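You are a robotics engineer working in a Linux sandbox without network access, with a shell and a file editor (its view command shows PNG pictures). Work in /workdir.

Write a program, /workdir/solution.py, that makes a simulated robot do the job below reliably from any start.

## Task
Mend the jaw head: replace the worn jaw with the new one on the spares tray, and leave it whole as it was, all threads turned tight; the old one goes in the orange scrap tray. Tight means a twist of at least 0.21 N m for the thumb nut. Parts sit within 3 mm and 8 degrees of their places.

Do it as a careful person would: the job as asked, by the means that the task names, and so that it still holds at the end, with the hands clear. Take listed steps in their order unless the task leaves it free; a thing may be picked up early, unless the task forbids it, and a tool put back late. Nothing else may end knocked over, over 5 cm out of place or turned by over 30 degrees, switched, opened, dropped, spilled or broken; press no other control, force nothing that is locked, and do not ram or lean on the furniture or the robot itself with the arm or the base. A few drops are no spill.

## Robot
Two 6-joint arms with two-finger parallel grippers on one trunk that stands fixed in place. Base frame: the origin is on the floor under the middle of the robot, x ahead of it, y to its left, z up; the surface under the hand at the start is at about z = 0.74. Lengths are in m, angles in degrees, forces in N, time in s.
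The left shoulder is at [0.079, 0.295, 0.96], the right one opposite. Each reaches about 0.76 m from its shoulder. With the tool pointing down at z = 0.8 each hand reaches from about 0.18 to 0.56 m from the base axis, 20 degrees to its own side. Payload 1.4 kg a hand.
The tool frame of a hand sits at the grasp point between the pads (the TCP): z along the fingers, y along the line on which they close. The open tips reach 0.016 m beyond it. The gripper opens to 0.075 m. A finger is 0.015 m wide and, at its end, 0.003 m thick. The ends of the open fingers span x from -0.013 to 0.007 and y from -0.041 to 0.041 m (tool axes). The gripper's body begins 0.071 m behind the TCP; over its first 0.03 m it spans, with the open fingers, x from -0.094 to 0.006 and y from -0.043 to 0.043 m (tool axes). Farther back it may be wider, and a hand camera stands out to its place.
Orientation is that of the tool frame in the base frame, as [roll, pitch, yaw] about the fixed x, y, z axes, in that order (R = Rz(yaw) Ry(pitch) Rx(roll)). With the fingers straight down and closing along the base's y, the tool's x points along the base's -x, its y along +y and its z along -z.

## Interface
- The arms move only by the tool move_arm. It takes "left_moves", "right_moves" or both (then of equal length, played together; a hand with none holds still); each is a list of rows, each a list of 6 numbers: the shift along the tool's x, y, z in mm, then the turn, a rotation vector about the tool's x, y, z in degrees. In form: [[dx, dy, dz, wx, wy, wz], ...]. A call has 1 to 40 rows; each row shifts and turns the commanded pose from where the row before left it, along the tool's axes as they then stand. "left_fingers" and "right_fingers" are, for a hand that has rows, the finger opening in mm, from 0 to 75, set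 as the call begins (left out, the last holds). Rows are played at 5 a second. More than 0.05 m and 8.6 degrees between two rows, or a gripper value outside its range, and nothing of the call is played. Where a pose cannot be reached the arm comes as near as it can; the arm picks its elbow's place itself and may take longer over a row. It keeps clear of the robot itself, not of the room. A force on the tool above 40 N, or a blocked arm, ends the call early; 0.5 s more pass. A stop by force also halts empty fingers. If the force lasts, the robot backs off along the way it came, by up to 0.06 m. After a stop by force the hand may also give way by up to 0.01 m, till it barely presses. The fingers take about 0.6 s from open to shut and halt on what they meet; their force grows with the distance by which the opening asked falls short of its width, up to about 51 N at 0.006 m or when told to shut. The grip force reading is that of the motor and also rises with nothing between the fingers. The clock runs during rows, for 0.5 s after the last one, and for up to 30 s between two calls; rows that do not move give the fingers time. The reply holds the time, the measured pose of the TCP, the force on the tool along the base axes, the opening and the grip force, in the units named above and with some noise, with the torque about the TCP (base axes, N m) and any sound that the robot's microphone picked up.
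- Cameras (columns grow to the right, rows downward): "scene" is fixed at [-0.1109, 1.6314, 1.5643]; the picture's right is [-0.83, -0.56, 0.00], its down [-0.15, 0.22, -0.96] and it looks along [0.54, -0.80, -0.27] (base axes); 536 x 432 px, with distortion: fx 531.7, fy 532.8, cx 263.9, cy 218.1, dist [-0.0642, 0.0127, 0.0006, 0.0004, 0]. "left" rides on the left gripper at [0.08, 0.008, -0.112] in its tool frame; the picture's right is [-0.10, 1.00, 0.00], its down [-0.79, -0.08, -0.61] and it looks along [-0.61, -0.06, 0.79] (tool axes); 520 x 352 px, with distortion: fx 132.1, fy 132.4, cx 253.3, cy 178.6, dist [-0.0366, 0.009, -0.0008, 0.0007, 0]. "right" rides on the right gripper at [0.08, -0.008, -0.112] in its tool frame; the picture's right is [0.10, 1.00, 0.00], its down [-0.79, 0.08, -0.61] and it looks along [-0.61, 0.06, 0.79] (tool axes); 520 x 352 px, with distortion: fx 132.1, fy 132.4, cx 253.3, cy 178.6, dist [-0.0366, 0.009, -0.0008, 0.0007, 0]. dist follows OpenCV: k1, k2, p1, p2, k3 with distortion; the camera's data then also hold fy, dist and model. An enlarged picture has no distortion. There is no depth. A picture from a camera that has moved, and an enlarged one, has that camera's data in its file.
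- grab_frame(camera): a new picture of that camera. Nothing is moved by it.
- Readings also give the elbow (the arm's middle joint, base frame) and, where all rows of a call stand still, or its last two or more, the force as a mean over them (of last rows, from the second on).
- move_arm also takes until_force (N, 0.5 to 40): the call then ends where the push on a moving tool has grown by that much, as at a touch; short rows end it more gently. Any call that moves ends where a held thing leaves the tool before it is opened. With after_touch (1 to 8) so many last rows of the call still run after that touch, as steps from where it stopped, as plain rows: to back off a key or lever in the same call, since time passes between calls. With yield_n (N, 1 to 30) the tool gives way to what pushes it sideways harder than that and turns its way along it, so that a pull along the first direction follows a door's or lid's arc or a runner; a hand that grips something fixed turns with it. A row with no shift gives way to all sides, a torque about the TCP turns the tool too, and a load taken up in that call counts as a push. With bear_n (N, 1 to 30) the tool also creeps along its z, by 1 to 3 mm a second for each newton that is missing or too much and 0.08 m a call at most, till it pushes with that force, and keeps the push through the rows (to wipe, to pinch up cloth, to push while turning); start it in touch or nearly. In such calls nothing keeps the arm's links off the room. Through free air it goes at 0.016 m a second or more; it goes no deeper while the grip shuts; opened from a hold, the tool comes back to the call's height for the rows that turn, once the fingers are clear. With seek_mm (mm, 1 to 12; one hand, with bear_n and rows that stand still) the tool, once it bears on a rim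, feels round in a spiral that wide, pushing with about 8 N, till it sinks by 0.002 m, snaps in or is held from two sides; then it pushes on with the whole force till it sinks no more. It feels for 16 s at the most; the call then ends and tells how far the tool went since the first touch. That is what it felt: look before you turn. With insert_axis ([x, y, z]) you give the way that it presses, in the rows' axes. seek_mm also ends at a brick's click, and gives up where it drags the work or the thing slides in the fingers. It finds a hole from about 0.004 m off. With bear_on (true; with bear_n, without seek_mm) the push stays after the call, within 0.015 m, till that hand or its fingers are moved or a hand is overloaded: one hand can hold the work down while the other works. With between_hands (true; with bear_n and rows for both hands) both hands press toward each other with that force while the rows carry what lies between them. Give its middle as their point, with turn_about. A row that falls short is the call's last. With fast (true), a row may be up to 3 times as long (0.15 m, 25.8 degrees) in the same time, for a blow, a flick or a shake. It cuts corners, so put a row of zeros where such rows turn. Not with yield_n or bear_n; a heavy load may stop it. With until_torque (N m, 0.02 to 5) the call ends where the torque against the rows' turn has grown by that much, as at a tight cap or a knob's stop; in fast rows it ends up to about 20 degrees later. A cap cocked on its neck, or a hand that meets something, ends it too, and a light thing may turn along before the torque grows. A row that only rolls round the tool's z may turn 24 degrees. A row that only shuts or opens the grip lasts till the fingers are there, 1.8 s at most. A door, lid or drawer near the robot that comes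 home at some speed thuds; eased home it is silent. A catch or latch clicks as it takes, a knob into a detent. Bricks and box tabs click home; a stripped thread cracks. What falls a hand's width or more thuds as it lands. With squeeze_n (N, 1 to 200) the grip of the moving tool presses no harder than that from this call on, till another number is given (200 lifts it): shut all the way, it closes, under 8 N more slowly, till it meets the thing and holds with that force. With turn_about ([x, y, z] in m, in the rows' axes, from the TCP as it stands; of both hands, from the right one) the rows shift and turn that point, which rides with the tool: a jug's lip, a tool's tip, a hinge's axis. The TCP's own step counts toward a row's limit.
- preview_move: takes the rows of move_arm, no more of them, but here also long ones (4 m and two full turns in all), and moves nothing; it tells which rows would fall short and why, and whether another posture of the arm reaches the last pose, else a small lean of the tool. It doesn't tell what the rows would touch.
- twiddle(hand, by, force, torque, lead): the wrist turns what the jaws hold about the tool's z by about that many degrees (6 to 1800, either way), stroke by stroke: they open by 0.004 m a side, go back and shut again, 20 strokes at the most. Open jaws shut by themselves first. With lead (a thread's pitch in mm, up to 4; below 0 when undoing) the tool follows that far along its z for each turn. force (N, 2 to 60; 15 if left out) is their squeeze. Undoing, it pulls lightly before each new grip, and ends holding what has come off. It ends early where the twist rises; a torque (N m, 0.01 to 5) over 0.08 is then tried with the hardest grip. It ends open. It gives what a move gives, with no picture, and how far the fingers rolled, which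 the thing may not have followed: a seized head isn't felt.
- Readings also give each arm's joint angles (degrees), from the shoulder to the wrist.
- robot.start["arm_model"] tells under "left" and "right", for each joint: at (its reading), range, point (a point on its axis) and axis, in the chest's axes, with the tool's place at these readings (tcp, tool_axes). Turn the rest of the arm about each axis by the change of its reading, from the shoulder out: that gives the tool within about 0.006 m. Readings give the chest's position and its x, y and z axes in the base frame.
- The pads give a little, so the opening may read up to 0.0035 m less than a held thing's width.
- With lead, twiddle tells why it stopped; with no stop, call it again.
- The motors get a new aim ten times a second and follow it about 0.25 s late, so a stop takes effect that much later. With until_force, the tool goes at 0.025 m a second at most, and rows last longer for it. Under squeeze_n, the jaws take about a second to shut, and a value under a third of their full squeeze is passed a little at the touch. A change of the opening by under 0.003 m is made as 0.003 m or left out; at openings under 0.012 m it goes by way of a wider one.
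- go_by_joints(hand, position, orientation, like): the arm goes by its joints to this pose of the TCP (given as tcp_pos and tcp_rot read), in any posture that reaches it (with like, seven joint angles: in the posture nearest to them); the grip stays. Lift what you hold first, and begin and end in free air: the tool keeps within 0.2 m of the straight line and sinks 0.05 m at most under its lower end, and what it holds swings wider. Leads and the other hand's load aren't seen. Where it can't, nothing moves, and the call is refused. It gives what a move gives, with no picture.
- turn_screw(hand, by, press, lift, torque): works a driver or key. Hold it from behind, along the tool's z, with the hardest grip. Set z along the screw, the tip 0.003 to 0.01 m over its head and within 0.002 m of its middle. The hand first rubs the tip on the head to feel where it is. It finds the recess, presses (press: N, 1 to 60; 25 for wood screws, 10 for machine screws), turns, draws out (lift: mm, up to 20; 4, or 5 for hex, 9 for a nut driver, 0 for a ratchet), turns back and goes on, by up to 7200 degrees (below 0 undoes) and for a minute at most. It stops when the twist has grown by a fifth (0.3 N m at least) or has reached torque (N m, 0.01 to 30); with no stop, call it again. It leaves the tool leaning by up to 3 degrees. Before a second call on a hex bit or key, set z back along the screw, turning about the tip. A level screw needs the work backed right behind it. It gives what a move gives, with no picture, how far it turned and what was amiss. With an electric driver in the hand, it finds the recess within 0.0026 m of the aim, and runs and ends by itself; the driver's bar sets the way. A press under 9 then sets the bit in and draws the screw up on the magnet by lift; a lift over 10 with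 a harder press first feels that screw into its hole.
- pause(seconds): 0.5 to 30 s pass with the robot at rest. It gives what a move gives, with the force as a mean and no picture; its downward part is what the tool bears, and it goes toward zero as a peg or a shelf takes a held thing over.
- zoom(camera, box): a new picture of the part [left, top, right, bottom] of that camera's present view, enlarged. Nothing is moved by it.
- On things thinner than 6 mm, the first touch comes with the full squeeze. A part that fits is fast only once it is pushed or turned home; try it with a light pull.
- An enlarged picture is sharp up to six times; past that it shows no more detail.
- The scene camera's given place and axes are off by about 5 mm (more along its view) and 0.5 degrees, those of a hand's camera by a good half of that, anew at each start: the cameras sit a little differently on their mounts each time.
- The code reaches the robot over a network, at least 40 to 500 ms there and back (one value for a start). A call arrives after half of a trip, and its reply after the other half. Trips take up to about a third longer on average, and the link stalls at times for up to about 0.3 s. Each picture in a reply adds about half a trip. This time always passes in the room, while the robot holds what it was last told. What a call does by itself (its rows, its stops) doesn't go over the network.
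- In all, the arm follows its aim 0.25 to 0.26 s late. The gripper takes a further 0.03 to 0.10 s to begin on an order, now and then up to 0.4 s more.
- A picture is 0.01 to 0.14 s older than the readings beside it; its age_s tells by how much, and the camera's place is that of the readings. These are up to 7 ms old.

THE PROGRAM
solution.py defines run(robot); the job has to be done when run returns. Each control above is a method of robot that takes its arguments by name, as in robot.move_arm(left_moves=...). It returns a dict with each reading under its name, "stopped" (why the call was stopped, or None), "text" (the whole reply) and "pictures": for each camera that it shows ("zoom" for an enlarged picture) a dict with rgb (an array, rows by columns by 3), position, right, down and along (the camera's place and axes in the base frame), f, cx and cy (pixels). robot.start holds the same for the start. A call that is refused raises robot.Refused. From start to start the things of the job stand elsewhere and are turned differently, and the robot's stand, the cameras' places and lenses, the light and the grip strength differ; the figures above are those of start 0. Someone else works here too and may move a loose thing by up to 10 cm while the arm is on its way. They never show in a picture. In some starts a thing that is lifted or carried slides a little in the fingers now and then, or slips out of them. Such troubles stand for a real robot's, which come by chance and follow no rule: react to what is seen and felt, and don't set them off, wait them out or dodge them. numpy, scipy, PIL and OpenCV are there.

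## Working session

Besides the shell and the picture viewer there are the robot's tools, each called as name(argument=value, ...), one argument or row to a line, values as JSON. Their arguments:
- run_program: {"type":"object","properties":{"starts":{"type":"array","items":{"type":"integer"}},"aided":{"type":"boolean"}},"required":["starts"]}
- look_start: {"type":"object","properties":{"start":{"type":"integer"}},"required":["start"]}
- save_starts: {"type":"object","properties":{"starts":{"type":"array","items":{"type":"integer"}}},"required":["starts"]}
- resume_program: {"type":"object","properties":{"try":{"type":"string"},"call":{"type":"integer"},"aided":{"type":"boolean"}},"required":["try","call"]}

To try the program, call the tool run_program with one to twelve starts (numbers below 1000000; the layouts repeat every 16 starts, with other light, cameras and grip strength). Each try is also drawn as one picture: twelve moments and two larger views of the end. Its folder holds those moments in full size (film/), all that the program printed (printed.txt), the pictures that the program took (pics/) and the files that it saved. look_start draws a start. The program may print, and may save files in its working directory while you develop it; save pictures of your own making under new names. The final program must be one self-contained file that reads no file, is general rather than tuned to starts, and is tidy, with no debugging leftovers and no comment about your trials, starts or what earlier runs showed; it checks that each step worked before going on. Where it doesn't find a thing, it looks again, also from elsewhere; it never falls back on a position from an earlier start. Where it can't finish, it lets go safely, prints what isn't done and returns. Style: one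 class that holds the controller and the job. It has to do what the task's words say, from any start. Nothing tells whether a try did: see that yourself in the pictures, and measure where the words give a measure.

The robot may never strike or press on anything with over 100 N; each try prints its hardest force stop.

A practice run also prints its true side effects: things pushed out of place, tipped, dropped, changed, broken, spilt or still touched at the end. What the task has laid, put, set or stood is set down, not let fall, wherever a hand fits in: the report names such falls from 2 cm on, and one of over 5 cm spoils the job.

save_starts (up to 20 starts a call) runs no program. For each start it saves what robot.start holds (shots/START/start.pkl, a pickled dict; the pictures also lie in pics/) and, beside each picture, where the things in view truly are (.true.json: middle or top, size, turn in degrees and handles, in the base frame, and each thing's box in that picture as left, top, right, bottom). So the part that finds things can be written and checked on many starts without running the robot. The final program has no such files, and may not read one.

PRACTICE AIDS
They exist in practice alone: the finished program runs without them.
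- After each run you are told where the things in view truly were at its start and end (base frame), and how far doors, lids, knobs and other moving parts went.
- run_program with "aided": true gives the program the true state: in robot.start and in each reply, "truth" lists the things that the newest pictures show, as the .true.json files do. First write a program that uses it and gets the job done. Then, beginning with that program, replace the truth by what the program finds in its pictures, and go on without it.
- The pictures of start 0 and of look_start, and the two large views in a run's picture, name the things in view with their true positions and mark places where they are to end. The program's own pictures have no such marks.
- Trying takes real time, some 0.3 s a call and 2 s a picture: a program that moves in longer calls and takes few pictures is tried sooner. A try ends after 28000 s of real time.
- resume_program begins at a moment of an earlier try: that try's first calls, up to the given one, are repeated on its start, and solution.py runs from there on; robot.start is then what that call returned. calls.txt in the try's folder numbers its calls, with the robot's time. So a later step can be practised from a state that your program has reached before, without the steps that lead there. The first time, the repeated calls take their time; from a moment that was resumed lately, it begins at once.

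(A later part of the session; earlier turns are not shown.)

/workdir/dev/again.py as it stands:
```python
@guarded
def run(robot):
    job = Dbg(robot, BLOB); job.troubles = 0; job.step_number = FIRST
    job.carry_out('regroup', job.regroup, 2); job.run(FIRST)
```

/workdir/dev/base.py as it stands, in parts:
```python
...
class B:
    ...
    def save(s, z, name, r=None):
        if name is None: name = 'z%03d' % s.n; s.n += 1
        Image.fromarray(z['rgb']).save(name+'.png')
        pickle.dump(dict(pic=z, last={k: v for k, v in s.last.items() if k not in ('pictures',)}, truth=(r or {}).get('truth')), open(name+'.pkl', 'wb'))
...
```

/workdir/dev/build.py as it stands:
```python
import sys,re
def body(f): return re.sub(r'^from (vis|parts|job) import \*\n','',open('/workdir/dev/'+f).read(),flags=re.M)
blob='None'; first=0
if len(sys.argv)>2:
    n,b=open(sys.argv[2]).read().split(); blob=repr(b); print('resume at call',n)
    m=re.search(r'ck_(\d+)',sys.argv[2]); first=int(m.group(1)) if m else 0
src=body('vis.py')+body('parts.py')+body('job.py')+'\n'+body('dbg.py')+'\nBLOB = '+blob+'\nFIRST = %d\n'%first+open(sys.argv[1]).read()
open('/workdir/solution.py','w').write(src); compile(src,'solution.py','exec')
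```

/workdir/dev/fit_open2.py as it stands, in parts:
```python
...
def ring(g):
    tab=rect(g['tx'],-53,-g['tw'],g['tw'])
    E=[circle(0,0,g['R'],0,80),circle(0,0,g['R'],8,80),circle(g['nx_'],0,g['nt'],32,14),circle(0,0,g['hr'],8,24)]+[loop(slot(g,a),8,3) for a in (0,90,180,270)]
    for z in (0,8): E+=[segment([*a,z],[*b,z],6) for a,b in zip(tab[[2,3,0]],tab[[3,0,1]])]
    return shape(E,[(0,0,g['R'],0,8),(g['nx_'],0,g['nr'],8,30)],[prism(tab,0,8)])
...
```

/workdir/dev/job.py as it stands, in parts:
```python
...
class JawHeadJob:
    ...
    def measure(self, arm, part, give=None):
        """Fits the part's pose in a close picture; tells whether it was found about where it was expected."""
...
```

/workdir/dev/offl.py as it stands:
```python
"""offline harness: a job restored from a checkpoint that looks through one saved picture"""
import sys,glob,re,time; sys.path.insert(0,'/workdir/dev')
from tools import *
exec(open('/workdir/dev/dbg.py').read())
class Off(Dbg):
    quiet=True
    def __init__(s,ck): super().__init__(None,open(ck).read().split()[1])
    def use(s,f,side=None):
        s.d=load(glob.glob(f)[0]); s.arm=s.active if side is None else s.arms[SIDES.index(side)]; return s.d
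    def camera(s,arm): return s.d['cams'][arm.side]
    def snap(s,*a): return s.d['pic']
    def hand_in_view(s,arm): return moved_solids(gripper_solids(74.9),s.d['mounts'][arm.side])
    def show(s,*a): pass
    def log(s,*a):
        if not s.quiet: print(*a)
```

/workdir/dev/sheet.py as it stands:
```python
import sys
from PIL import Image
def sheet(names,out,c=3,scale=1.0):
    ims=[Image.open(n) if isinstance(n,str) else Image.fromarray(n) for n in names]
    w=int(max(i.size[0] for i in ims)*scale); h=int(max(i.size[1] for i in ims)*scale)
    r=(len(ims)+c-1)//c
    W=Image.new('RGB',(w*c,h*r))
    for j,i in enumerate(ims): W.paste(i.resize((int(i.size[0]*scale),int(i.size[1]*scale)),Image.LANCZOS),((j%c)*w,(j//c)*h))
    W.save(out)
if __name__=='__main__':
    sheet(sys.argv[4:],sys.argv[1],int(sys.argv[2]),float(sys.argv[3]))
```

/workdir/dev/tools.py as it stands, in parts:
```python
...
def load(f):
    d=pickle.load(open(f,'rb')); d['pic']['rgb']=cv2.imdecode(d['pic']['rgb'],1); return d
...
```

```bash
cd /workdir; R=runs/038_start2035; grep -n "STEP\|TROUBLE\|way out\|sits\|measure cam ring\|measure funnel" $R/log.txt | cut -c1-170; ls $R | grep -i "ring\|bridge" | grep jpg
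```

```text
2:1145.4 STEP 10 put the funnel bridge back
5:1152.0 measure cam ring 0.94 277 [ 0.23  0.44 -0.15  0.31 -0.89 -0.49] at [ 0.23  0.44 55.85  0.31 -0.89 -0.49]
7:1152.0 sits cam ring [ 0.23  0.44 -0.15  0.31 -0.89 -0.49]
28:1201.0 measure funnel bridge 0.98 226 [-2.12  0.25  0.45 -0.11 -0.53  0.07] at [-94.32 -80.5   -0.56   0.27  -0.75  -1.24]
31:1206.5 measure funnel bridge 0.98 219 [-0.56 -0.14  0.29  0.02 -0.17 -0.12] at [-94.88 -80.62  -0.28   0.29  -0.93  -1.36]
34:1208.7 way out [-12. -24.   0.]
38:1222.4 measure funnel bridge 0.95 212 [-0.19 -0.14 -0.01  0.1   0.31  0.1 ] at [ -0.41  -1.45 100.3    0.03   0.57   0.26]
42:1227.7 measure funnel bridge 0.95 210 [-0.05  0.08 -0.01 -0.06  0.04 -0.04] at [-0.7  -0.45 86.92 -0.27  0.09  0.08]
47:1232.7 measure funnel bridge 0.95 210 [-0.   -0.01  0.02 -0.01  0.02 -0.04] at [ 0.2  -0.29 91.32 -0.06 -0.04 -0.16]
53:1242.6 measure funnel bridge 0.95 211 [ 0.   -0.2   0.16 -0.58 -0.1  -0.19] at [-0.44  2.63 85.11  0.45 -1.43  0.63]
55:1242.6 sits funnel bridge [-0.44  2.63 20.11  0.45 -1.43  0.63]
58:1248.5 measure funnel bridge 0.94 211 [-0.04 -0.01  0.04  0.04 -0.01  0.05] at [-0.43 -0.57 85.46 -0.05  0.21 -0.11]
63:1253.5 measure funnel bridge 0.95 211 [-0.03 -0.03  0.02  0.05  0.08  0.02] at [-2.99 -2.24 87.57 -0.36  0.34 -0.19]
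68:1258.5 measure funnel bridge 0.93 211 [-0.02  0.02  0.03 -0.01 -0.01 -0.02] at [-2.7   0.39 89.56 -0.02  0.12  0.06]
74:1268.5 measure funnel bridge 0.93 203 [ 0.21 -0.12 -0.09  0.32 -0.54  0.26] at [ 0.27 -0.1  65.21  0.73 -0.88  0.26]
76:1268.5 sits funnel bridge [ 0.27 -0.1   0.21  0.73 -0.88  0.26]
79:1276.7 measure funnel bridge 0.93 218 [-0.2   0.57 -0.35 -0.1  -0.19 -0.06] at [ 0.22 -0.1  64.97  0.63 -1.07  0.2 ]
81:1276.7 sits funnel bridge [ 0.22 -0.1  -0.03  0.63 -1.07  0.2 ]
84:1283.6 measure cam ring 0.93 174 [ 0.11  0.13  0.2   0.32 -0.66 -0.3 ] at [ 0.11  0.13 56.2   0.32 -0.66 -0.3 ]
86:1283.6 sits cam ring [ 0.11  0.13  0.2   0.32 -0.66 -0.3 ]
89:1283.6 measure funnel bridge 0.92 229 [ 0.25  0.09 -0.25  0.67 -1.57 -0.05] at [ 0.25  0.09 64.75  0.67 -1.57 -0.05]
91:1283.6 sits funnel bridge [ 0.25  0.09 -0.25  0.67 -1.57 -0.05]
93:1283.6 STEP 11 screw the right thumb nut on
96:1289.1 measure cam ring 0.92 174 [ 0.15  0.12  0.16  0.34 -0.72 -0.36] at [ 0.15  0.12 56.16  0.34 -0.72 -0.36]
98:1289.1 sits cam ring [ 0.15  0.12  0.16  0.34 -0.72 -0.36]
101:1289.1 measure funnel bridge 0.92 229 [ 0.25  0.04 -0.27  0.66 -1.59 -0.02] at [ 0.25  0.04 64.73  0.66 -1.59 -0.02]
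103:1289.1 sits funnel bridge [ 0.25  0.04 -0.27  0.66 -1.59 -0.02]
117:1309.5 way out [0. 0. 0.]
166:1576.0 STEP 12 screw the left thumb nut on
169:1581.8 measure cam ring 0.92 171 [ 0.1   0.31  0.14  0.18 -0.69 -0.25] at [ 0.1   0.31 56.14  0.18 -0.69 -0.25]
171:1581.8 sits cam ring [ 0.1   0.31  0.14  0.18 -0.69 -0.25]
174:1581.8 measure funnel bridge 0.94 222 [ 0.35  0.37 -0.47  0.5  -1.56  0.01] at [ 0.35  0.37 64.53  0.5  -1.56  0.01]
176:1581.8 sits funnel bridge [ 0.35  0.37 -0.47  0.5  -1.56  0.01]
186:1597.3 way out [0. 0. 0.]
297:1971.8 STEP 13 check that the right thumb nut is still tight
312:2025.2 STEP 14 see that the worn jaw is in the scrap tray
326:2052.0 way out [0. 0. 0.]
346:2121.3 way out [0. 0. 0.]
359:2154.3 STEP 15 draw the hands clear
d002_cam_ring.jpg
d004_search_funnel_bridge.jpg
d005_found_funnel_bridge.jpg
d006_found_funnel_bridge.jpg
d007_found_funnel_bridge.jpg
d008_found_funnel_bridge.jpg
d009_confirm_funnel_bridge.jpg
d010_funnel_bridge.jpg
d011_funnel_bridge.jpg
d013_funnel_bridge.jpg
d015_funnel_bridge.jpg
d017_funnel_bridge.jpg
d019_funnel_bridge.jpg
d021_funnel_bridge.jpg
d023_funnel_bridge.jpg
d025_funnel_bridge.jpg
d027_funnel_bridge.jpg
d029_funnel_bridge.jpg
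d031_cam_ring.jpg
d033_funnel_bridge.jpg
d035_cam_ring.jpg
d037_funnel_bridge.jpg
d056_cam_ring.jpg
d058_funnel_bridge.jpg
```

```bash
cd /workdir && cat > /tmp/t10.py <<'EOF'
import sys; sys.path.insert(0,'/workdir/dev')
from offl import *
R='runs/037_start2035/'; j=Off(R+'ck_11.txt')
j.tool=lambda arm: j.camera(arm)@arm.mount
j.quiet=False; j.log=lambda *a: print('   ',*a)
for f in ('d080_head','d084_head','d086_head','d088_head'):
    j.use(R+f+'.pkl'); j.ring.pose=j.ring.seat
    print(f,j.measure(j.arm,j.ring,(3,)*6))
EOF
python3 /tmp/t10.py; ls runs/030_start1012 | head; cat /tmp/last.py; ls runs/030_start1012/film
```

```text
    measure cam ring 0.51 177 [-0.2  -1.67 -0.92 -0.06  1.84 -0.82] at [-0.2  -1.67 55.08 -0.06  1.84 -0.82]
d080_head False
    measure cam ring 0.55 156 [  1.53 -16.37  -9.17  -1.19  -1.46  -8.76] at [  1.53 -16.37  46.83  -1.19  -1.46  -8.76]
d084_head False
    measure cam ring 0.56 157 [ -0.96 -15.43  -9.05   0.63  -0.39  -9.12] at [ -0.96 -15.43  46.95   0.63  -0.39  -9.12]
d086_head False
    measure cam ring 0.55 180 [ -5.49 -15.98   4.8   -0.35  -1.68  -7.1 ] at [ -5.49 -15.98  60.8   -0.35  -1.68  -7.1 ]
d088_head False
calls.txt
film
film.png
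pics
printed.txt
solution.py
import glob, sys, json, numpy as np
from PIL import Image, ImageDraw
ims=[]
for r in sorted(glob.glob(sys.argv[1])):
    z=sorted(glob.glob(r+'/pics/*_zoom.png'), key=lambda f:int(f.split('/')[-1].split('_')[0]))
    pair=[]
    for f in z[::-1]:
        j=json.load(open(f[:-4]+'.json'))
        pair.append(f)
        if len(pair)==2: break
    im=Image.open(pair[1]).convert('RGB'); ImageDraw.Draw(im).text((5,5),r.split('_')[-1]+' '+pair[1].split('/')[-1],fill=(255,255,0)); ims.append(im)
w,h=ims[0].size; S=Image.new('RGB',(w*3,h*((len(ims)+2)//3)))
for k,i in enumerate(ims): S.paste(i,((k%3)*w,(k//3)*h))
S.save('/tmp/s.png')
00_0s.png
01_63s.png
02_128s.png
03_191s.png
04_302s.png
05_478s.png
06_736s.png
07_958s.png
08_1194s.png
09_1398s.png
10_1720s.png
11_2088s.png
```

```bash
cd /workdir && cat > /tmp/endhead.py <<'EOF'
"""last look at the head (third-last zoom of the nut check) of each run"""
import glob, sys, json, numpy as np
from PIL import Image, ImageDraw
ims=[]
for r in sorted(sum([glob.glob(a) for a in sys.argv[1:]],[])):
    z=sorted(glob.glob(r+'/pics/*_zoom.png'), key=lambda f:int(f.split('/')[-1].split('_')[0]))
    def red(f):
        a=np.asarray(Image.open(f).convert('RGB')).astype(int); return ((a[...,0]>1.45*a[...,1])&(a[...,2]>0.7*a[...,1])&(a[...,0]>60)).mean()
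    f=next((f for f in z[::-1] if json.load(open(f[:-4]+'.json')).get('f',json.load(open(f[:-4]+'.json')).get('fx',0))<420 and red(f)>0.06),z[-1])
    im=Image.open(f).convert('RGB').resize((390,264)); ImageDraw.Draw(im).text((5,5),r.split('/')[-1]+' '+f.split('/')[-1]+'/'+z[-1].split('/')[-1][:4],fill=(255,255,0)); ims.append(im)
w,h=ims[0].size; S=Image.new('RGB',(w*4,h*((len(ims)+3)//4)))
for k,i in enumerate(ims): S.paste(i,((k%4)*w,(k//4)*h))
S.save('/tmp/s.png')
EOF
cp /tmp/endhead.py /tmp/last.py dev/; python3 /tmp/endhead.py 'runs/028_start*' 'runs/030_start*'
```

```text
(no output)
```

View /tmp/s.png

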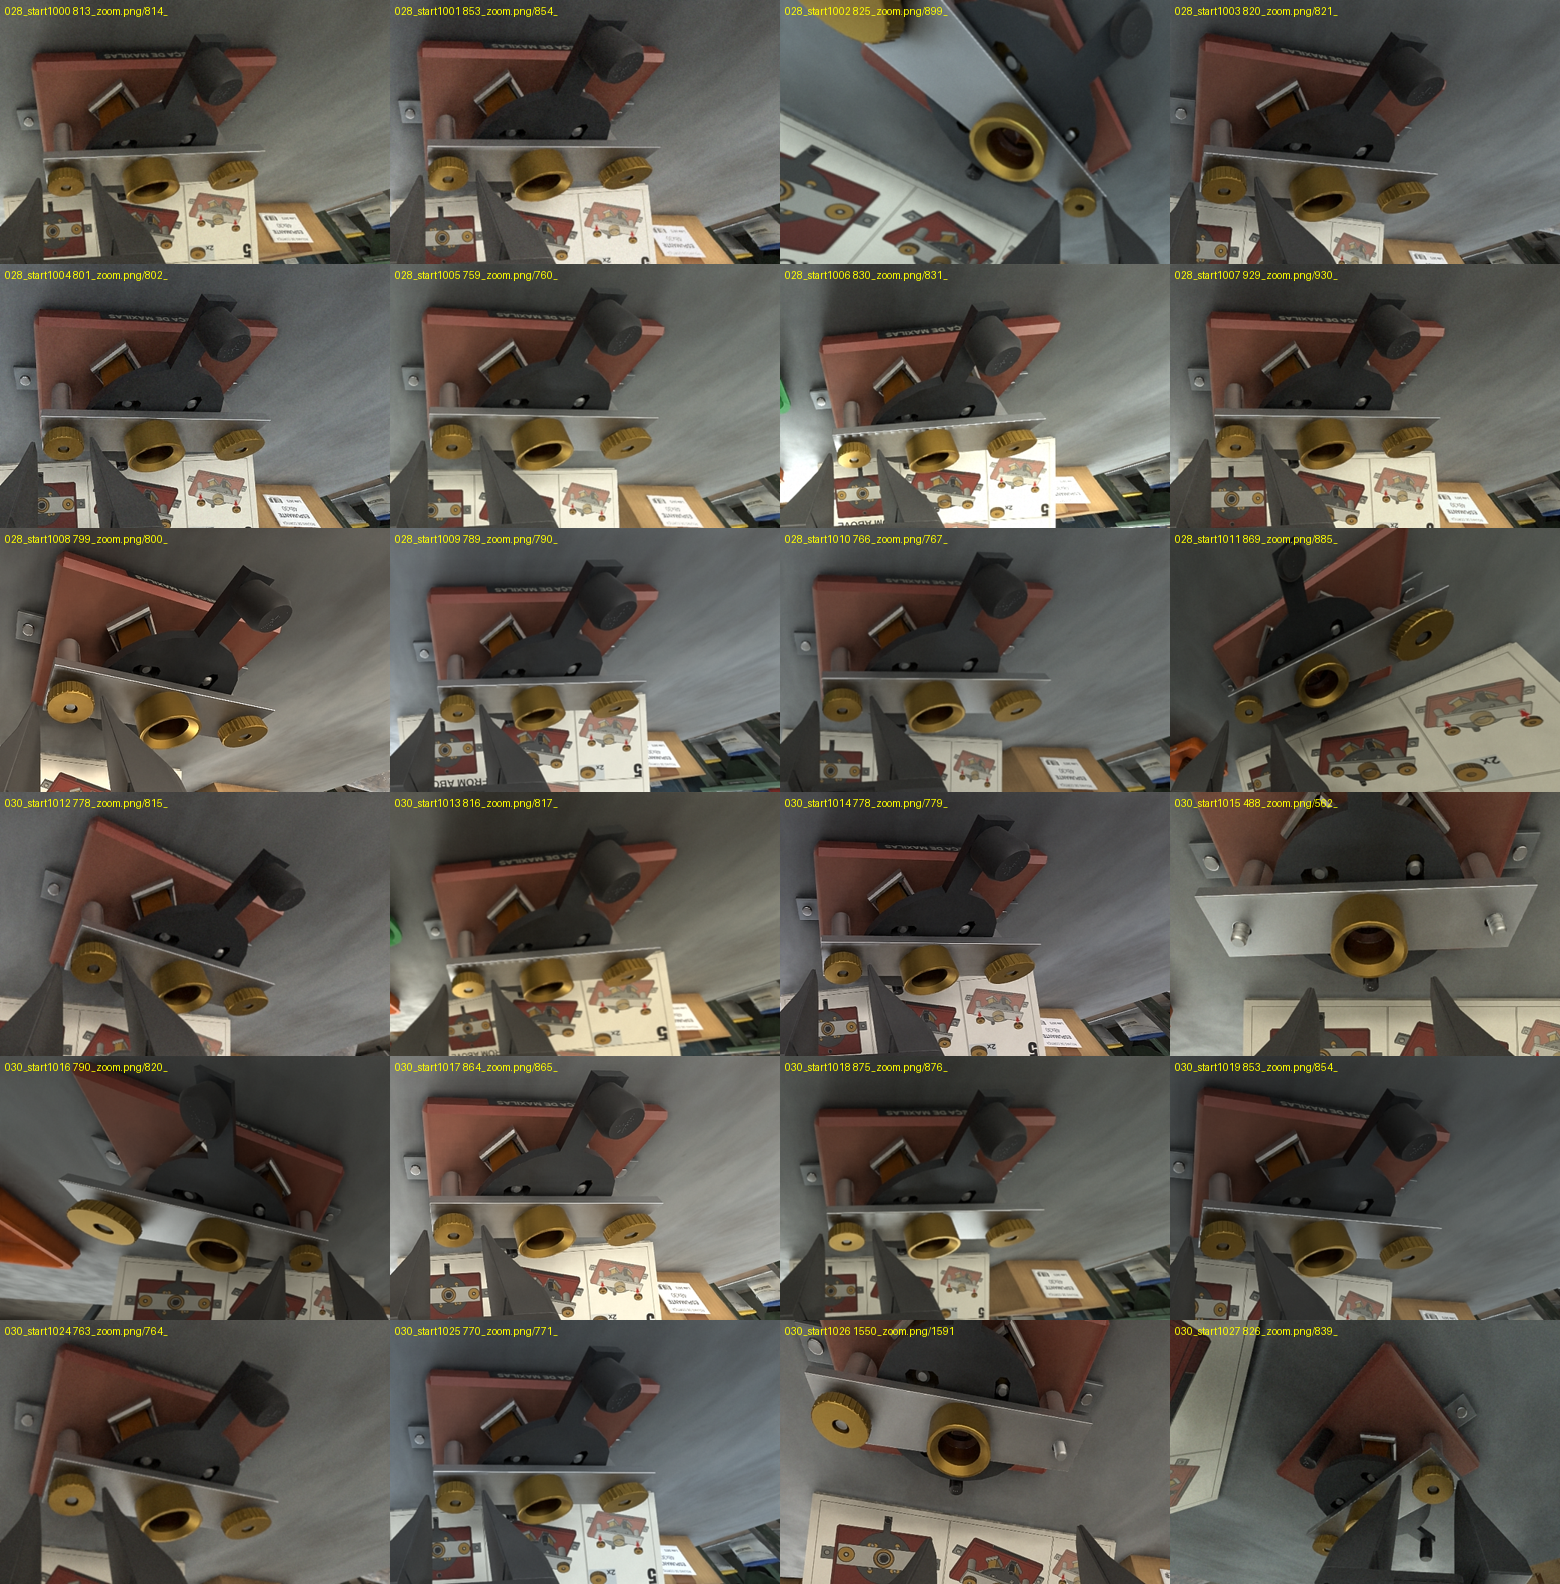

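```bash
cd /workdir; python3 dev/build.py dev/again.py runs/037_start2035/ck_11.txt
```

```text
resume at call 501
```

resume_program(
  try="037_start2035",
  call=501,
  aided=true,
)

```text
start 2035: the program ran to its end; ended at 4853 s after 1022 calls; force stops 0; side effects: none; picture: runs/039_start2035/film.png
truly, at the start (base frame, m): jaw middle [0.534, -0.179, 0.781], turned 90.0 degrees; jaw middle [0.285, -0.349, 0.765], turned -10.0 degrees; cam ring middle [0.522, -0.196, 0.812], turned -135.0 degrees; funnel bridge middle [0.534, -0.209, 0.82], turned -135.0 degrees; thumb nut middle [0.583, -0.159, 0.82], turned -135.0 degrees; thumb nut middle [0.484, -0.258, 0.82], turned -135.0 degrees; orange scrap tray top [0.403, -0.502, 0.744], turned -135.0 degrees; spares tray middle [0.289, -0.35, 0.748], turned -100.0 degrees; scrap tray middle [0.403, -0.502, 0.755], turned -135.0 degrees
truly, at the end (base frame, m): jaw middle [0.534, -0.178, 0.781], turned 90.0 degrees; jaw middle [0.504, -0.208, 0.781], turned -180.0 degrees; cam ring middle [0.523, -0.196, 0.812], turned -135.0 degrees; funnel bridge middle [0.535, -0.209, 0.82], turned -135.0 degrees; thumb nut middle [0.583, -0.159, 0.82], turned -86.0 degrees; thumb nut middle [0.484, -0.258, 0.82], turned -6.0 degrees; worn jaw middle [0.407, -0.504, 0.765], turned 148.0 degrees; orange scrap tray top [0.403, -0.502, 0.744], turned -135.0 degrees; spares tray middle [0.289, -0.35, 0.748], turned -100.0 degrees; scrap tray middle [0.403, -0.502, 0.755], turned -135.0 degrees; leaflet middle [0.712, -0.359, 0.873], turned -128.0 degrees
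Checking the head: the cam ring is out of its seat.
Trying to screw the right thumb nut on: the cam ring cannot be carried from where it lies.
Trying to screw the right thumb nut on: the cam ring is not where it was.
Trying to screw the right thumb nut on: the cam ring is not where it was.
Trying to screw the right thumb nut on: the cam ring is not where it was.
Trying to screw the right thumb nut on: the cam ring is not where it was.
Trying to screw the right thumb nut on: the cam ring was not found.
The right thumb nut is tight at 0.38 N m.
The left thumb nut is tight at 0.43 N m.
The right thumb nut is tight at 0.35 N m.
The jaw head is mended.
```

```bash
cd /workdir; R=runs/039_start2035; grep -n "STEP\|TROUBLE\|way out\|plan \|confirm \[\|slide\|measure cam ring\|descent" $R/log.txt | cut -c1-190 | head -70
python3 - <<'EOF'
import pickle,glob
last=None
for f in sorted(glob.glob('runs/039_start2035/d*.pkl')):
    t=pickle.load(open(f,'rb'))['truth']
    for x in t:
        if x['name'] in('leaflet','cam ring'):
            k=(x['centre'],x['yaw'],x['tilt'])
            if (last or {}).get(x['name'])!=k: print(f.split('/')[-1][:-4],x['name'],k)
            last=last or {}; last[x['name']]=k
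EOF
```

```text
2:1286.0 STEP 11 screw the right thumb nut on
5:1292.6 measure cam ring 0.35 171 [-2.03 -7.81  2.2   1.33  1.88 -8.91] at [-2.03 -7.81 58.2   1.33  1.88 -8.91]
14:1300.3 measure cam ring 0.38 184 [ 2.31  0.66 -1.34  2.08  2.12  1.55] at [ 2.31  0.66 54.66  2.08  2.12  1.55]
18:1308.3 measure cam ring 0.52 180 [ 0.62 -0.88 -0.02  2.8   0.7  -0.67] at [ 0.62 -0.88 55.98  2.8   0.7  -0.67]
20:1308.3 plan funnel bridge right -0.0 20.0 [ 0.  0. 65.  0.  0.  0.] True
23:1319.7 descent [ 0.48  0.76  0.37 -0.03 -0.02 -0.09]
27:1322.0 way out [0. 0. 0.]
52:1403.8 confirm [(0.43, 281)] [ 41.85 -40.23  53.81 -10.    54.61 -19.46]
54:1410.7 confirm [(0.32, 160)] [ 36.89 -45.25  68.51 -10.67  53.62 -19.73]
75:1465.8 confirm [(0.42, 283), (0.35, 256), (0.42, 255), (0.48, 172)] [  9.44 -21.6   61.98  54.72 -71.53 -60.01]
77:1472.2 confirm [(0.39, 286), (0.36, 270), (0.43, 274), (0.55, 182)] [  5.83 -20.66  64.73  54.84 -72.08 -58.11]
79:1478.6 confirm [(0.46, 225), (0.47, 167), (0.53, 152)] [  5.01 -38.98  68.68  55.6  -70.37 -60.76]
81:1484.9 confirm [(0.4, 255), (0.6, 168), (0.48, 163)] [ 10.84 -19.36  52.63 -23.77 -52.44 -36.9 ]
94:1518.8 confirm [(0.1, 172), (0.12, 229), (0.11, 239), (0.11, 182)] [-73.36   4.54  31.23  87.7   -1.37 156.43]
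96:1525.0 confirm [(0.48, 160), (0.35, 173), (0.41, 199), (0.34, 159)] [ -70.56    0.62   34.78  -95.16   -0.27 -152.14]
115:1568.8 confirm [(0.34, 126), (0.39, 155), (0.32, 165), (0.33, 109)] [  30.48  -75.93   77.1   -56.65   31.6  -108.07]
117:1575.8 confirm [(0.45, 274), (0.5, 268), (0.45, 253), (0.37, 264)] [  16.27  -80.57   78.65  -55.44   33.15 -108.83]
119:1583.1 confirm [(0.3, 178), (0.34, 170), (0.14, 217)] [  -3.71 -104.46   25.73  -33.21  -57.54 -109.13]
121:1590.1 confirm [(0.89, 166), (0.88, 162), (0.82, 106)] [  -0.12 -116.25   33.58  -32.29  -55.62 -109.59]
144:1596.8 TROUBLE the cam ring cannot be carried from where it lies
162:1652.3 confirm [(0.37, 163)] [ 36.16 -66.98  71.68 -20.92  51.14 -37.36]
164:1659.0 confirm [(0.46, 289)] [ 30.14 -67.89  75.99 -18.72  53.41 -38.48]
180:1710.2 confirm [(0.42, 276)] [ -35.39  -87.02   94.23 -115.69   -0.71  136.13]
182:1716.1 confirm [(0.53, 286)] [ -33.69  -94.75   95.39  115.4    -0.89 -137.15]
200:1752.1 confirm [(0.18, 277), (0.51, 208), (0.51, 136), (0.15, 263)] [ -27.95 -116.32   45.01  -61.9    17.98   28.99]
202:1759.1 confirm [(0.6, 156), (0.2, 170), (0.34, 152), (0.5, 159)] [ -94.8   -65.77   65.27  -58.57   37.65 -104.53]
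214:1788.0 confirm [(0.45, 239), (0.46, 247), (0.5, 193), (0.43, 228)] [  42.08 -318.93   38.66  -60.04   35.45 -106.97]
216:1795.2 confirm [(0.82, 257), (0.86, 257), (0.83, 246), (0.86, 239)] [  43.71 -312.93   32.05  -19.1    54.15  -34.54]
238:1802.7 plan cam ring right 80.0 43.0 [-297.92  146.82    0.      0.      0.     80.  ] False
239:1811.9 measure cam ring 0.34 241 [-1.4   1.07 -1.5  -6.88  5.82  1.06] at [  42.2  -311.24   31.59  -23.13   62.09  -31.58]
242:1811.9 TROUBLE the cam ring is not where it was
250:1839.8 confirm [(0.68, 241), (0.74, 237), (0.64, 163), (0.67, 163)] [ 168.1  -315.91   25.47  -23.89   37.9   -59.14]
252:1847.0 confirm [(0.56, 162), (0.69, 143), (0.67, 257), (0.65, 252)] [ 163.24 -320.04   23.77  -23.96   38.74  -59.18]
261:1871.4 confirm [(0.46, 146), (0.47, 154), (0.48, 150), (0.5, 257)] [ 139.83 -322.7    47.96  -65.48   11.51 -149.08]
263:1877.6 confirm [(0.5, 123), (0.43, 153), (0.51, 125), (0.45, 207)] [ 137.74 -327.82   50.5   -65.97   12.39 -148.94]
278:1916.7 confirm [(0.73, 241), (0.54, 184), (0.62, 241), (0.79, 250)] [  51.11 -320.67   21.1    21.88   55.39   40.47]
300:1924.4 plan cam ring right -55.0 43.0 [-297.92  146.82    0.      0.      0.     80.  ] False
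301:1936.5 measure cam ring 0.41 228 [ 0.28  0.36 -3.24  7.71  6.93  0.72] at [  48.33 -320.25   19.44   26.79   64.79   39.17]
304:1936.5 TROUBLE the cam ring is not where it was
316:1976.1 confirm [(0.38, 147), (0.5, 143), (0.43, 243), (0.41, 147)] [ 166.42 -291.07   20.41   62.5    15.2   142.58]
318:1982.2 confirm [(0.33, 166), (0.47, 153), (0.5, 250), (0.42, 164)] [ 152.78 -324.26   59.4    83.13 -115.4   -31.04]
332:2017.2 confirm [(0.31, 283), (0.3, 284), (0.31, 267), (0.35, 289)] [ 121.28 -379.6     1.93  -11.3  -101.37 -136.43]
334:2023.5 confirm [(0.38, 252), (0.36, 254), (0.39, 241), (0.35, 246)] [ 118.01 -385.53    8.    -12.1  -102.28 -135.26]
351:2069.1 confirm [(0.31, 191), (0.3, 198), (0.3, 188), (0.2, 133)] [ -11.48 -110.94   37.01  -26.36  -66.62 -122.52]
353:2076.3 confirm [(0.71, 87), (0.6, 157), (0.74, 133), (0.81, 200)] [ 14.66 -96.54  22.03 117.75  47.42 -24.35]
355:2083.1 confirm [(0.5, 159), (0.47, 128), (0.42, 168), (0.52, 180)] [-56.92 -58.29  42.44  11.87  84.03  13.09]
357:2089.3 confirm [(0.53, 148), (0.43, 151), (0.44, 148), (0.42, 168)] [-57.56 -52.29  37.45  12.81  84.3   15.21]
381:2144.4 confirm [(0.27, 158), (0.4, 144), (0.42, 114), (0.32, 225)] [ -38.09  -69.37   89.32   34.38 -137.99   27.52]
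383:2151.4 confirm [(0.41, 117), (0.35, 114), (0.48, 101), (0.46, 157)] [-13.18 -51.11  64.82 147.21  37.3  -47.31]
385:2158.7 confirm [(0.27, 164), (0.38, 244)] [-13.71 -37.38  57.31 147.17  38.78 -48.3 ]
387:2165.5 confirm [(0.43, 125), (0.45, 162)] [-18.14 -50.19  69.82 148.07  38.4  -47.75]
412:2250.0 confirm [(0.3, 286), (0.26, 281)] [ 104.86 -382.17   17.46  -33.96  -57.14 -107.89]
414:2256.1 confirm [(0.3, 284), (0.31, 275)] [ 111.04 -382.     12.44  -33.19  -58.47 -109.27]
453:2348.7 confirm [(0.2, 132), (0.26, 229), (0.25, 218), (0.19, 149)] [  -9.88 -113.07   47.24   36.6  -145.66   74.65]
455:2355.7 confirm [(0.83, 231), (0.79, 234), (0.89, 168), (0.76, 242)] [   1.72 -109.46   39.14   36.32 -145.72   74.39]
477:2362.6 slide right 45.71 20.0 [-55. -33.   0.]
478:2371.8 measure cam ring 0.54 91 [-6.96 18.01  0.25 -0.24  0.02 -0.58] at [  -0.55  -98.41   23.47   36.94 -145.45   73.87]
481:2371.8 TROUBLE the cam ring is not where it was
514:2470.7 confirm [(0.8, 256), (0.79, 153)] [ 72.1   95.11  18.99 -11.73  13.55  38.38]
536:2476.9 slide right 25.72 43.0 [-11.  55.   0.]
537:2487.4 measure cam ring 0.68 139 [ 0.24  0.85 -0.28  0.14 -0.11 -0.14] at [ 71.7   95.83  18.56 -11.57  13.48  38.23]
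539:2492.7 descent [ 0.24  0.88  1.65  0.1  -0.25 -0.05]
540:2492.7 measure cam ring 0.66 131 [ 0.81 -7.2  -0.75  2.25  1.38 -8.5 ] at [ 76.75  90.58  18.4  -10.76  14.54  29.39]
542:2497.9 descent [ 0.56  0.41 -0.16  0.08 -0.11  0.12]
543:2497.9 measure cam ring 0.61 120 [ 6.16 -9.17  1.34  2.14  0.27 -7.51] at [86.83 85.89 18.96 -9.64 14.54 21.63]
546:2497.9 TROUBLE the cam ring is not where it was
566:2561.5 confirm [(0.27, 269)] [ 88.58  67.74  52.45  63.28  19.   146.26]
568:2568.2 confirm [(0.36, 146)] [ 77.88  68.6   51.28  59.58  21.16 148.57]
570:2573.7 confirm [(0.39, 122)] [-13.17 -12.98  58.28  -7.83  61.02  69.71]
572:2580.7 confirm [(0.54, 183)] [-19.2  -23.2   70.44  -7.1   60.36  70.08]
d001_head cam ring ([0.659, -0.174, 0.77], 173.0, 18)
d001_head leaflet ([0.712, -0.359, 0.873], -128.0, 0)
d390_cam_ring cam ring ([0.659, -0.174, 0.77], 172.0, 18)
d391_cam_ring cam ring ([0.659, -0.173, 0.77], 172.0, 18)
d393_scan cam ring ([0.654, -0.155, 0.769], 179.0, 14)
d404_cam_ring cam ring ([0.414, 0.095, 0.783], -53.0, 9)
d405_scan cam ring ([0.417, 0.097, 0.756], -55.0, 0)
d411_head cam ring ([0.521, -0.196, 0.833], -135.0, 0)
d413_head cam ring ([0.522, -0.196, 0.823], -135.0, 0)
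d415_head cam ring ([0.52, -0.197, 0.823], -135.0, 0)
d417_head cam ring ([0.522, -0.196, 0.824], -135.0, 0)
d419_head cam ring ([0.523, -0.196, 0.812], -135.0, 0)
```

```bash
cd /workdir && R=runs/039_start2035; grep -A1 "confirm \[" $R/log.txt | grep -v "^--" | paste - - | awk '{print}' | grep -E "\(0\.(79|8[0-9]|9[0-9])," | sed 's/ \+/ /g' | cut -c1-220; sed -n 200,222p dev/vis.py; grep -n "def tones" -A42 dev/vis.py; grep -n "def search" -A45 dev/vis.py
```

```text
1590.1 confirm [(0.89, 166), (0.88, 162), (0.82, 106)] [ -0.12 -116.25 33.58 -32.29 -55.62 -109.59]	1590.1 pic d046_confirm_cam_ring
1795.2 confirm [(0.82, 257), (0.86, 257), (0.83, 246), (0.86, 239)] [ 43.71 -312.93 32.05 -19.1 54.15 -34.54]	1795.2 pic d084_confirm_cam_ring
1916.7 confirm [(0.73, 241), (0.54, 184), (0.62, 241), (0.79, 250)] [ 51.11 -320.67 21.1 21.88 55.39 40.47]	1916.7 pic d110_confirm_cam_ring
2076.3 confirm [(0.71, 87), (0.6, 157), (0.74, 133), (0.81, 200)] [ 14.66 -96.54 22.03 117.75 47.42 -24.35]	2076.3 pic d142_confirm_cam_ring
2355.7 confirm [(0.83, 231), (0.79, 234), (0.89, 168), (0.76, 242)] [ 1.72 -109.46 39.14 36.32 -145.72 74.39]	2355.7 pic d187_confirm_cam_ring
2470.7 confirm [(0.8, 256), (0.79, 153)] [ 72.1 95.11 18.99 -11.73 13.55 38.38]	2470.7 pic d209_confirm_cam_ring
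3001.0 confirm [(0.8, 289), (0.85, 263)] [ 72.31 95.35 16.85 1.54 22.07 127.62]	3001.0 pic d287_confirm_cam_ring
3007.9 confirm [(0.79, 268), (0.79, 263)] [ 72.1 95.05 18.81 1.81 22.05 127.59]	3007.9 pic d288_confirm_cam_ring
3673.0 confirm [(0.95, 262), (0.81, 172)] [ 72.02 95.38 18.66 -18.27 1.37 -50.76]	3673.0 pic d380_confirm_cam_ring
3765.1 confirm [(0.94, 279), (0.82, 173)] [ 59.53 107.15 18.23 -12.88 -5.61 -45.45]	3765.1 pic d399_confirm_cam_ring
3844.8 confirm [(0.97, 287), (0.91, 174)] [-297.29 151.25 -1.1 0.24 0.08 79.93]	3844.8 pic d408_confirm_cam_ring
4792.7 confirm [(1.0, 150), (0.94, 112), (0.65, 78)] [-266.33 15.93 -2.03 0.65 -0.16 -97.91]	4792.7 pic d515_confirm_worn_jaw
def camera_pose(pic):
    R = Rotation.from_matrix(np.c_[pic['right'], pic['down'], pic['along']]).as_matrix()
    return frame(np.array(pic['position']) * 1000, R=R)


def pixels(pic, P):
    """Pixels of points that are given in the camera's frame."""
    z = np.maximum(P[..., 2], 1e-3)
    x, y = P[..., 0] / z, P[..., 1] / z
    if pic.get('dist') is not None:
        k1, k2, p1, p2, k3 = pic['dist']
        r2 = np.minimum(x * x + y * y, 9.0)
        g = 1 + r2 * (k1 + r2 * (k2 + r2 * k3))
        x, y = x * g + 2 * p1 * x * y + p2 * (r2 + 2 * x * x), y * g + p1 * (r2 + 2 * y * y) + 2 * p2 * x * y
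    return np.stack([pic['cx'] + pic['f'] * x, pic['cy'] + pic.get('fy', pic['f']) * y], -1)


def inside(pic, uv, margin=3):
    h, w = pic['rgb'].shape[:2]
    return (uv[..., 0] > margin) & (uv[..., 0] < w - 1 - margin) & (uv[..., 1] > margin) & (uv[..., 1] < h - 1 - margin)


def tones(pic):
222:def tones(pic):
223-    """Brightness and two colour differences, on a scale on which dark edges count too."""
224-    if 'tones' not in pic:
225-        r, g, b = cv2.split(np.log(cv2.GaussianBlur(pic['rgb'].astype(np.float32), (0, 0), 0.7) + 25))
226-        pic['tones'] = cv2.merge([(r + 2 * g + b) / 4, r - g, 0.7 * (g - b)])
227-        pic['grain'] = 0.008 + 1.2 * np.percentile(np.linalg.norm(np.diff(pic['tones'], axis=1), axis=2), 50)
228-    return pic['tones']
229-
230-
231-def sample(image, uv):
232-    uv = uv.astype(np.float32)
233-    return cv2.remap(image, uv[..., 0], uv[..., 1], cv2.INTER_LINEAR, borderMode=cv2.BORDER_REPLICATE)
234-
235-
236-def project_edges(pic, T, edges):
237-    """Pixels, unit normals and camera-frame points of edge samples; T leads into the camera's frame."""
238-    P = apply(T, edges[:, :3])
239-    uv = pixels(pic, P)
240-    t = pixels(pic, P + 0.1 * edges[:, 3:] @ T[:3, :3].T) - uv
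241-    t /= np.linalg.norm(t, axis=1)[:, None] + 1e-12
242-    return uv, np.c_[t[:, 1], -t[:, 0]], P
243-
244-
245-def edge_pull(pic, uv, normal, sigma):
246-    """For each sample: the way along its normal to the edge nearby (pixels), and how clear that edge is (0..1)."""
247-    step = 0.5 if sigma < 2 else 1.0
248-    reach = int(np.ceil((2.5 * sigma + 1.5) / step))
249-    s = np.arange(-reach, reach + 1) * step
250-    along = np.c_[-normal[:, 1], normal[:, 0]]
251-    line = uv[:, None] + normal[:, None] * s[None, :, None]
252-    profile = sum(sample(tones(pic), line + k * along[:, None]) for k in (-3, -1.5, 0, 1.5, 3)) / 5
253-    slope = np.linalg.norm(profile[:, 2:] - profile[:, :-2], axis=2) / (2 * step)
254-    a, b, c = slope[:, :-2], slope[:, 1:-1], slope[:, 2:]
255-    place = s[2:-2] + step * np.clip((a - c) / np.minimum(2 * (a - 2 * b + c), -1e-9), -.5, .5)
256-    peaks = ((b >= a) & (b > c)) * b ** 4 / (b ** 4 + pic['grain'] ** 4)
257-    weight = peaks * np.sqrt(b / 0.06) * np.exp(-0.5 * (place / sigma) ** 2)
258-    total = weight.sum(1)
259-    return (weight * place).sum(1) / (total + 1e-9), total / (total + 0.25)
260-
261-
262-def seen_edges(pic, T, s, blockers=()):
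263-    """The shape's edge samples that are in plain view; blockers are solids in the camera's frame."""
264-    eye = inv(T)[:3, 3]
335:def search(pic, view, s, guesses, shifts, step, blockers, keep, colour):
336-    """Shifts each guessed pose (world) about; gives the poses whose edges match best.
337-
338-    view leads from the world into the camera's frame. With a colour, only edges at that colour count."""
339-    depth = max(40.0, (view @ guesses[0])[2, 3])
340-    spread = int(np.clip(round(0.4 * step * pic['f'] / depth), 1, 6))
341-    maps = edge_maps(pic, spread)
342-    if colour:
343-        maps *= cv2.dilate(colours(pic)[colour].astype(np.uint8), np.ones((2 * spread + 5,) * 2))
344-    h, w = maps.shape[1:]
345-    found = []
346-    for guess in guesses:
347-        edges = seen_edges(pic, view @ guess, s, blockers)
348-        if len(edges) < 20:
349-            continue
350-        _, normal, P = project_edges(pic, view @ guess, edges[::max(1, len(edges) // 200)])
351-        way = np.round(np.arctan2(normal[:, 1], normal[:, 0]) * 8 / np.pi).astype(int) % 8
352-        uv = pixels(pic, P + (shifts @ view[:3, :3].T)[:, None])
353-        u, v = np.clip(uv[..., 0] + .5, 0, w - 1).astype(int), np.clip(uv[..., 1] + .5, 0, h - 1).astype(int)
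354-        score = (maps[way, v, u] * inside(pic, uv)).mean(1)
355-        found += [(score[i], frame(shifts[i]) @ guess) for i in np.argsort(-score)[:12]]
356-    best = []
357-    for _, T in sorted(found, key=lambda f: -f[0])[:600 + 20 * keep]:
358-        gaps = [twist(inv(B) @ T) for B in best]
359-        if all(np.linalg.norm(g[:3]) > 2.1 * step or np.linalg.norm(g[3:]) > 25 for g in gaps):
360-            best.append(T)
361-            if len(best) == keep:
362-                break
363-    return best
364-
365-
366-def colours(pic):
367-    """Masks of the colours that matter here, judged against the grey of the table."""
368-    if 'colours' not in pic:
369-        r, g, b = cv2.split(np.log(cv2.GaussianBlur(pic['rgb'].astype(np.float32), (0, 0), 0.8) + 6))
370-        warm, yellow = r - g, g - b
371-        grey = (np.abs(warm) < 0.2) & (np.abs(yellow) < 0.25)
372-        shade = np.median(g) - g
373-        if grey.mean() > 0.1:
374-            warm, yellow, shade = (channel - np.median(channel[grey]) for channel in (warm, yellow, shade))
375-        brown = (shade > 0.3) & (warm > 0.1) & (yellow > 0.75 * warm + 0.03) & (yellow < np.minimum(0.75, 2.6 * warm))
376-        brown |= (shade > 1.1) & (warm > 0.3) & (yellow > 0.3) & (yellow < warm)
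377-        brown = cv2.morphologyEx(cv2.medianBlur(brown.astype(np.uint8), 5), cv2.MORPH_OPEN, np.ones((7, 7)))
378-        pic['colours'] = dict(reddish=warm > 0.35,
379-                              red=(warm > 0.35) & (yellow < 0.55 * warm),
380-                              orange=(warm > 0.55) & (yellow > 0.55 * warm) & (yellow < 1.8 * warm),
```

```bash
cd /workdir && R=runs/039_start2035; python3 dev/sheet.py /tmp/s.png 3 1 $R/d046*.jpg $R/d084*.jpg $R/d110*.jpg $R/d142*.jpg $R/d187*.jpg $R/d209*.jpg $R/d287*.jpg $R/d380*.jpg $R/d399*.jpg; sed -n 380,384p dev/vis.py
```

```text
                              orange=(warm > 0.55) & (yellow > 0.55 * warm) & (yellow < 1.8 * warm),
                              brass=(yellow > 0.4) & (warm > 0.05) & (warm < 0.62 * yellow),
                              brown=brown > 0,
                              green=(warm < -0.3) & (yellow > 0.1))
    return pic['colours']
```

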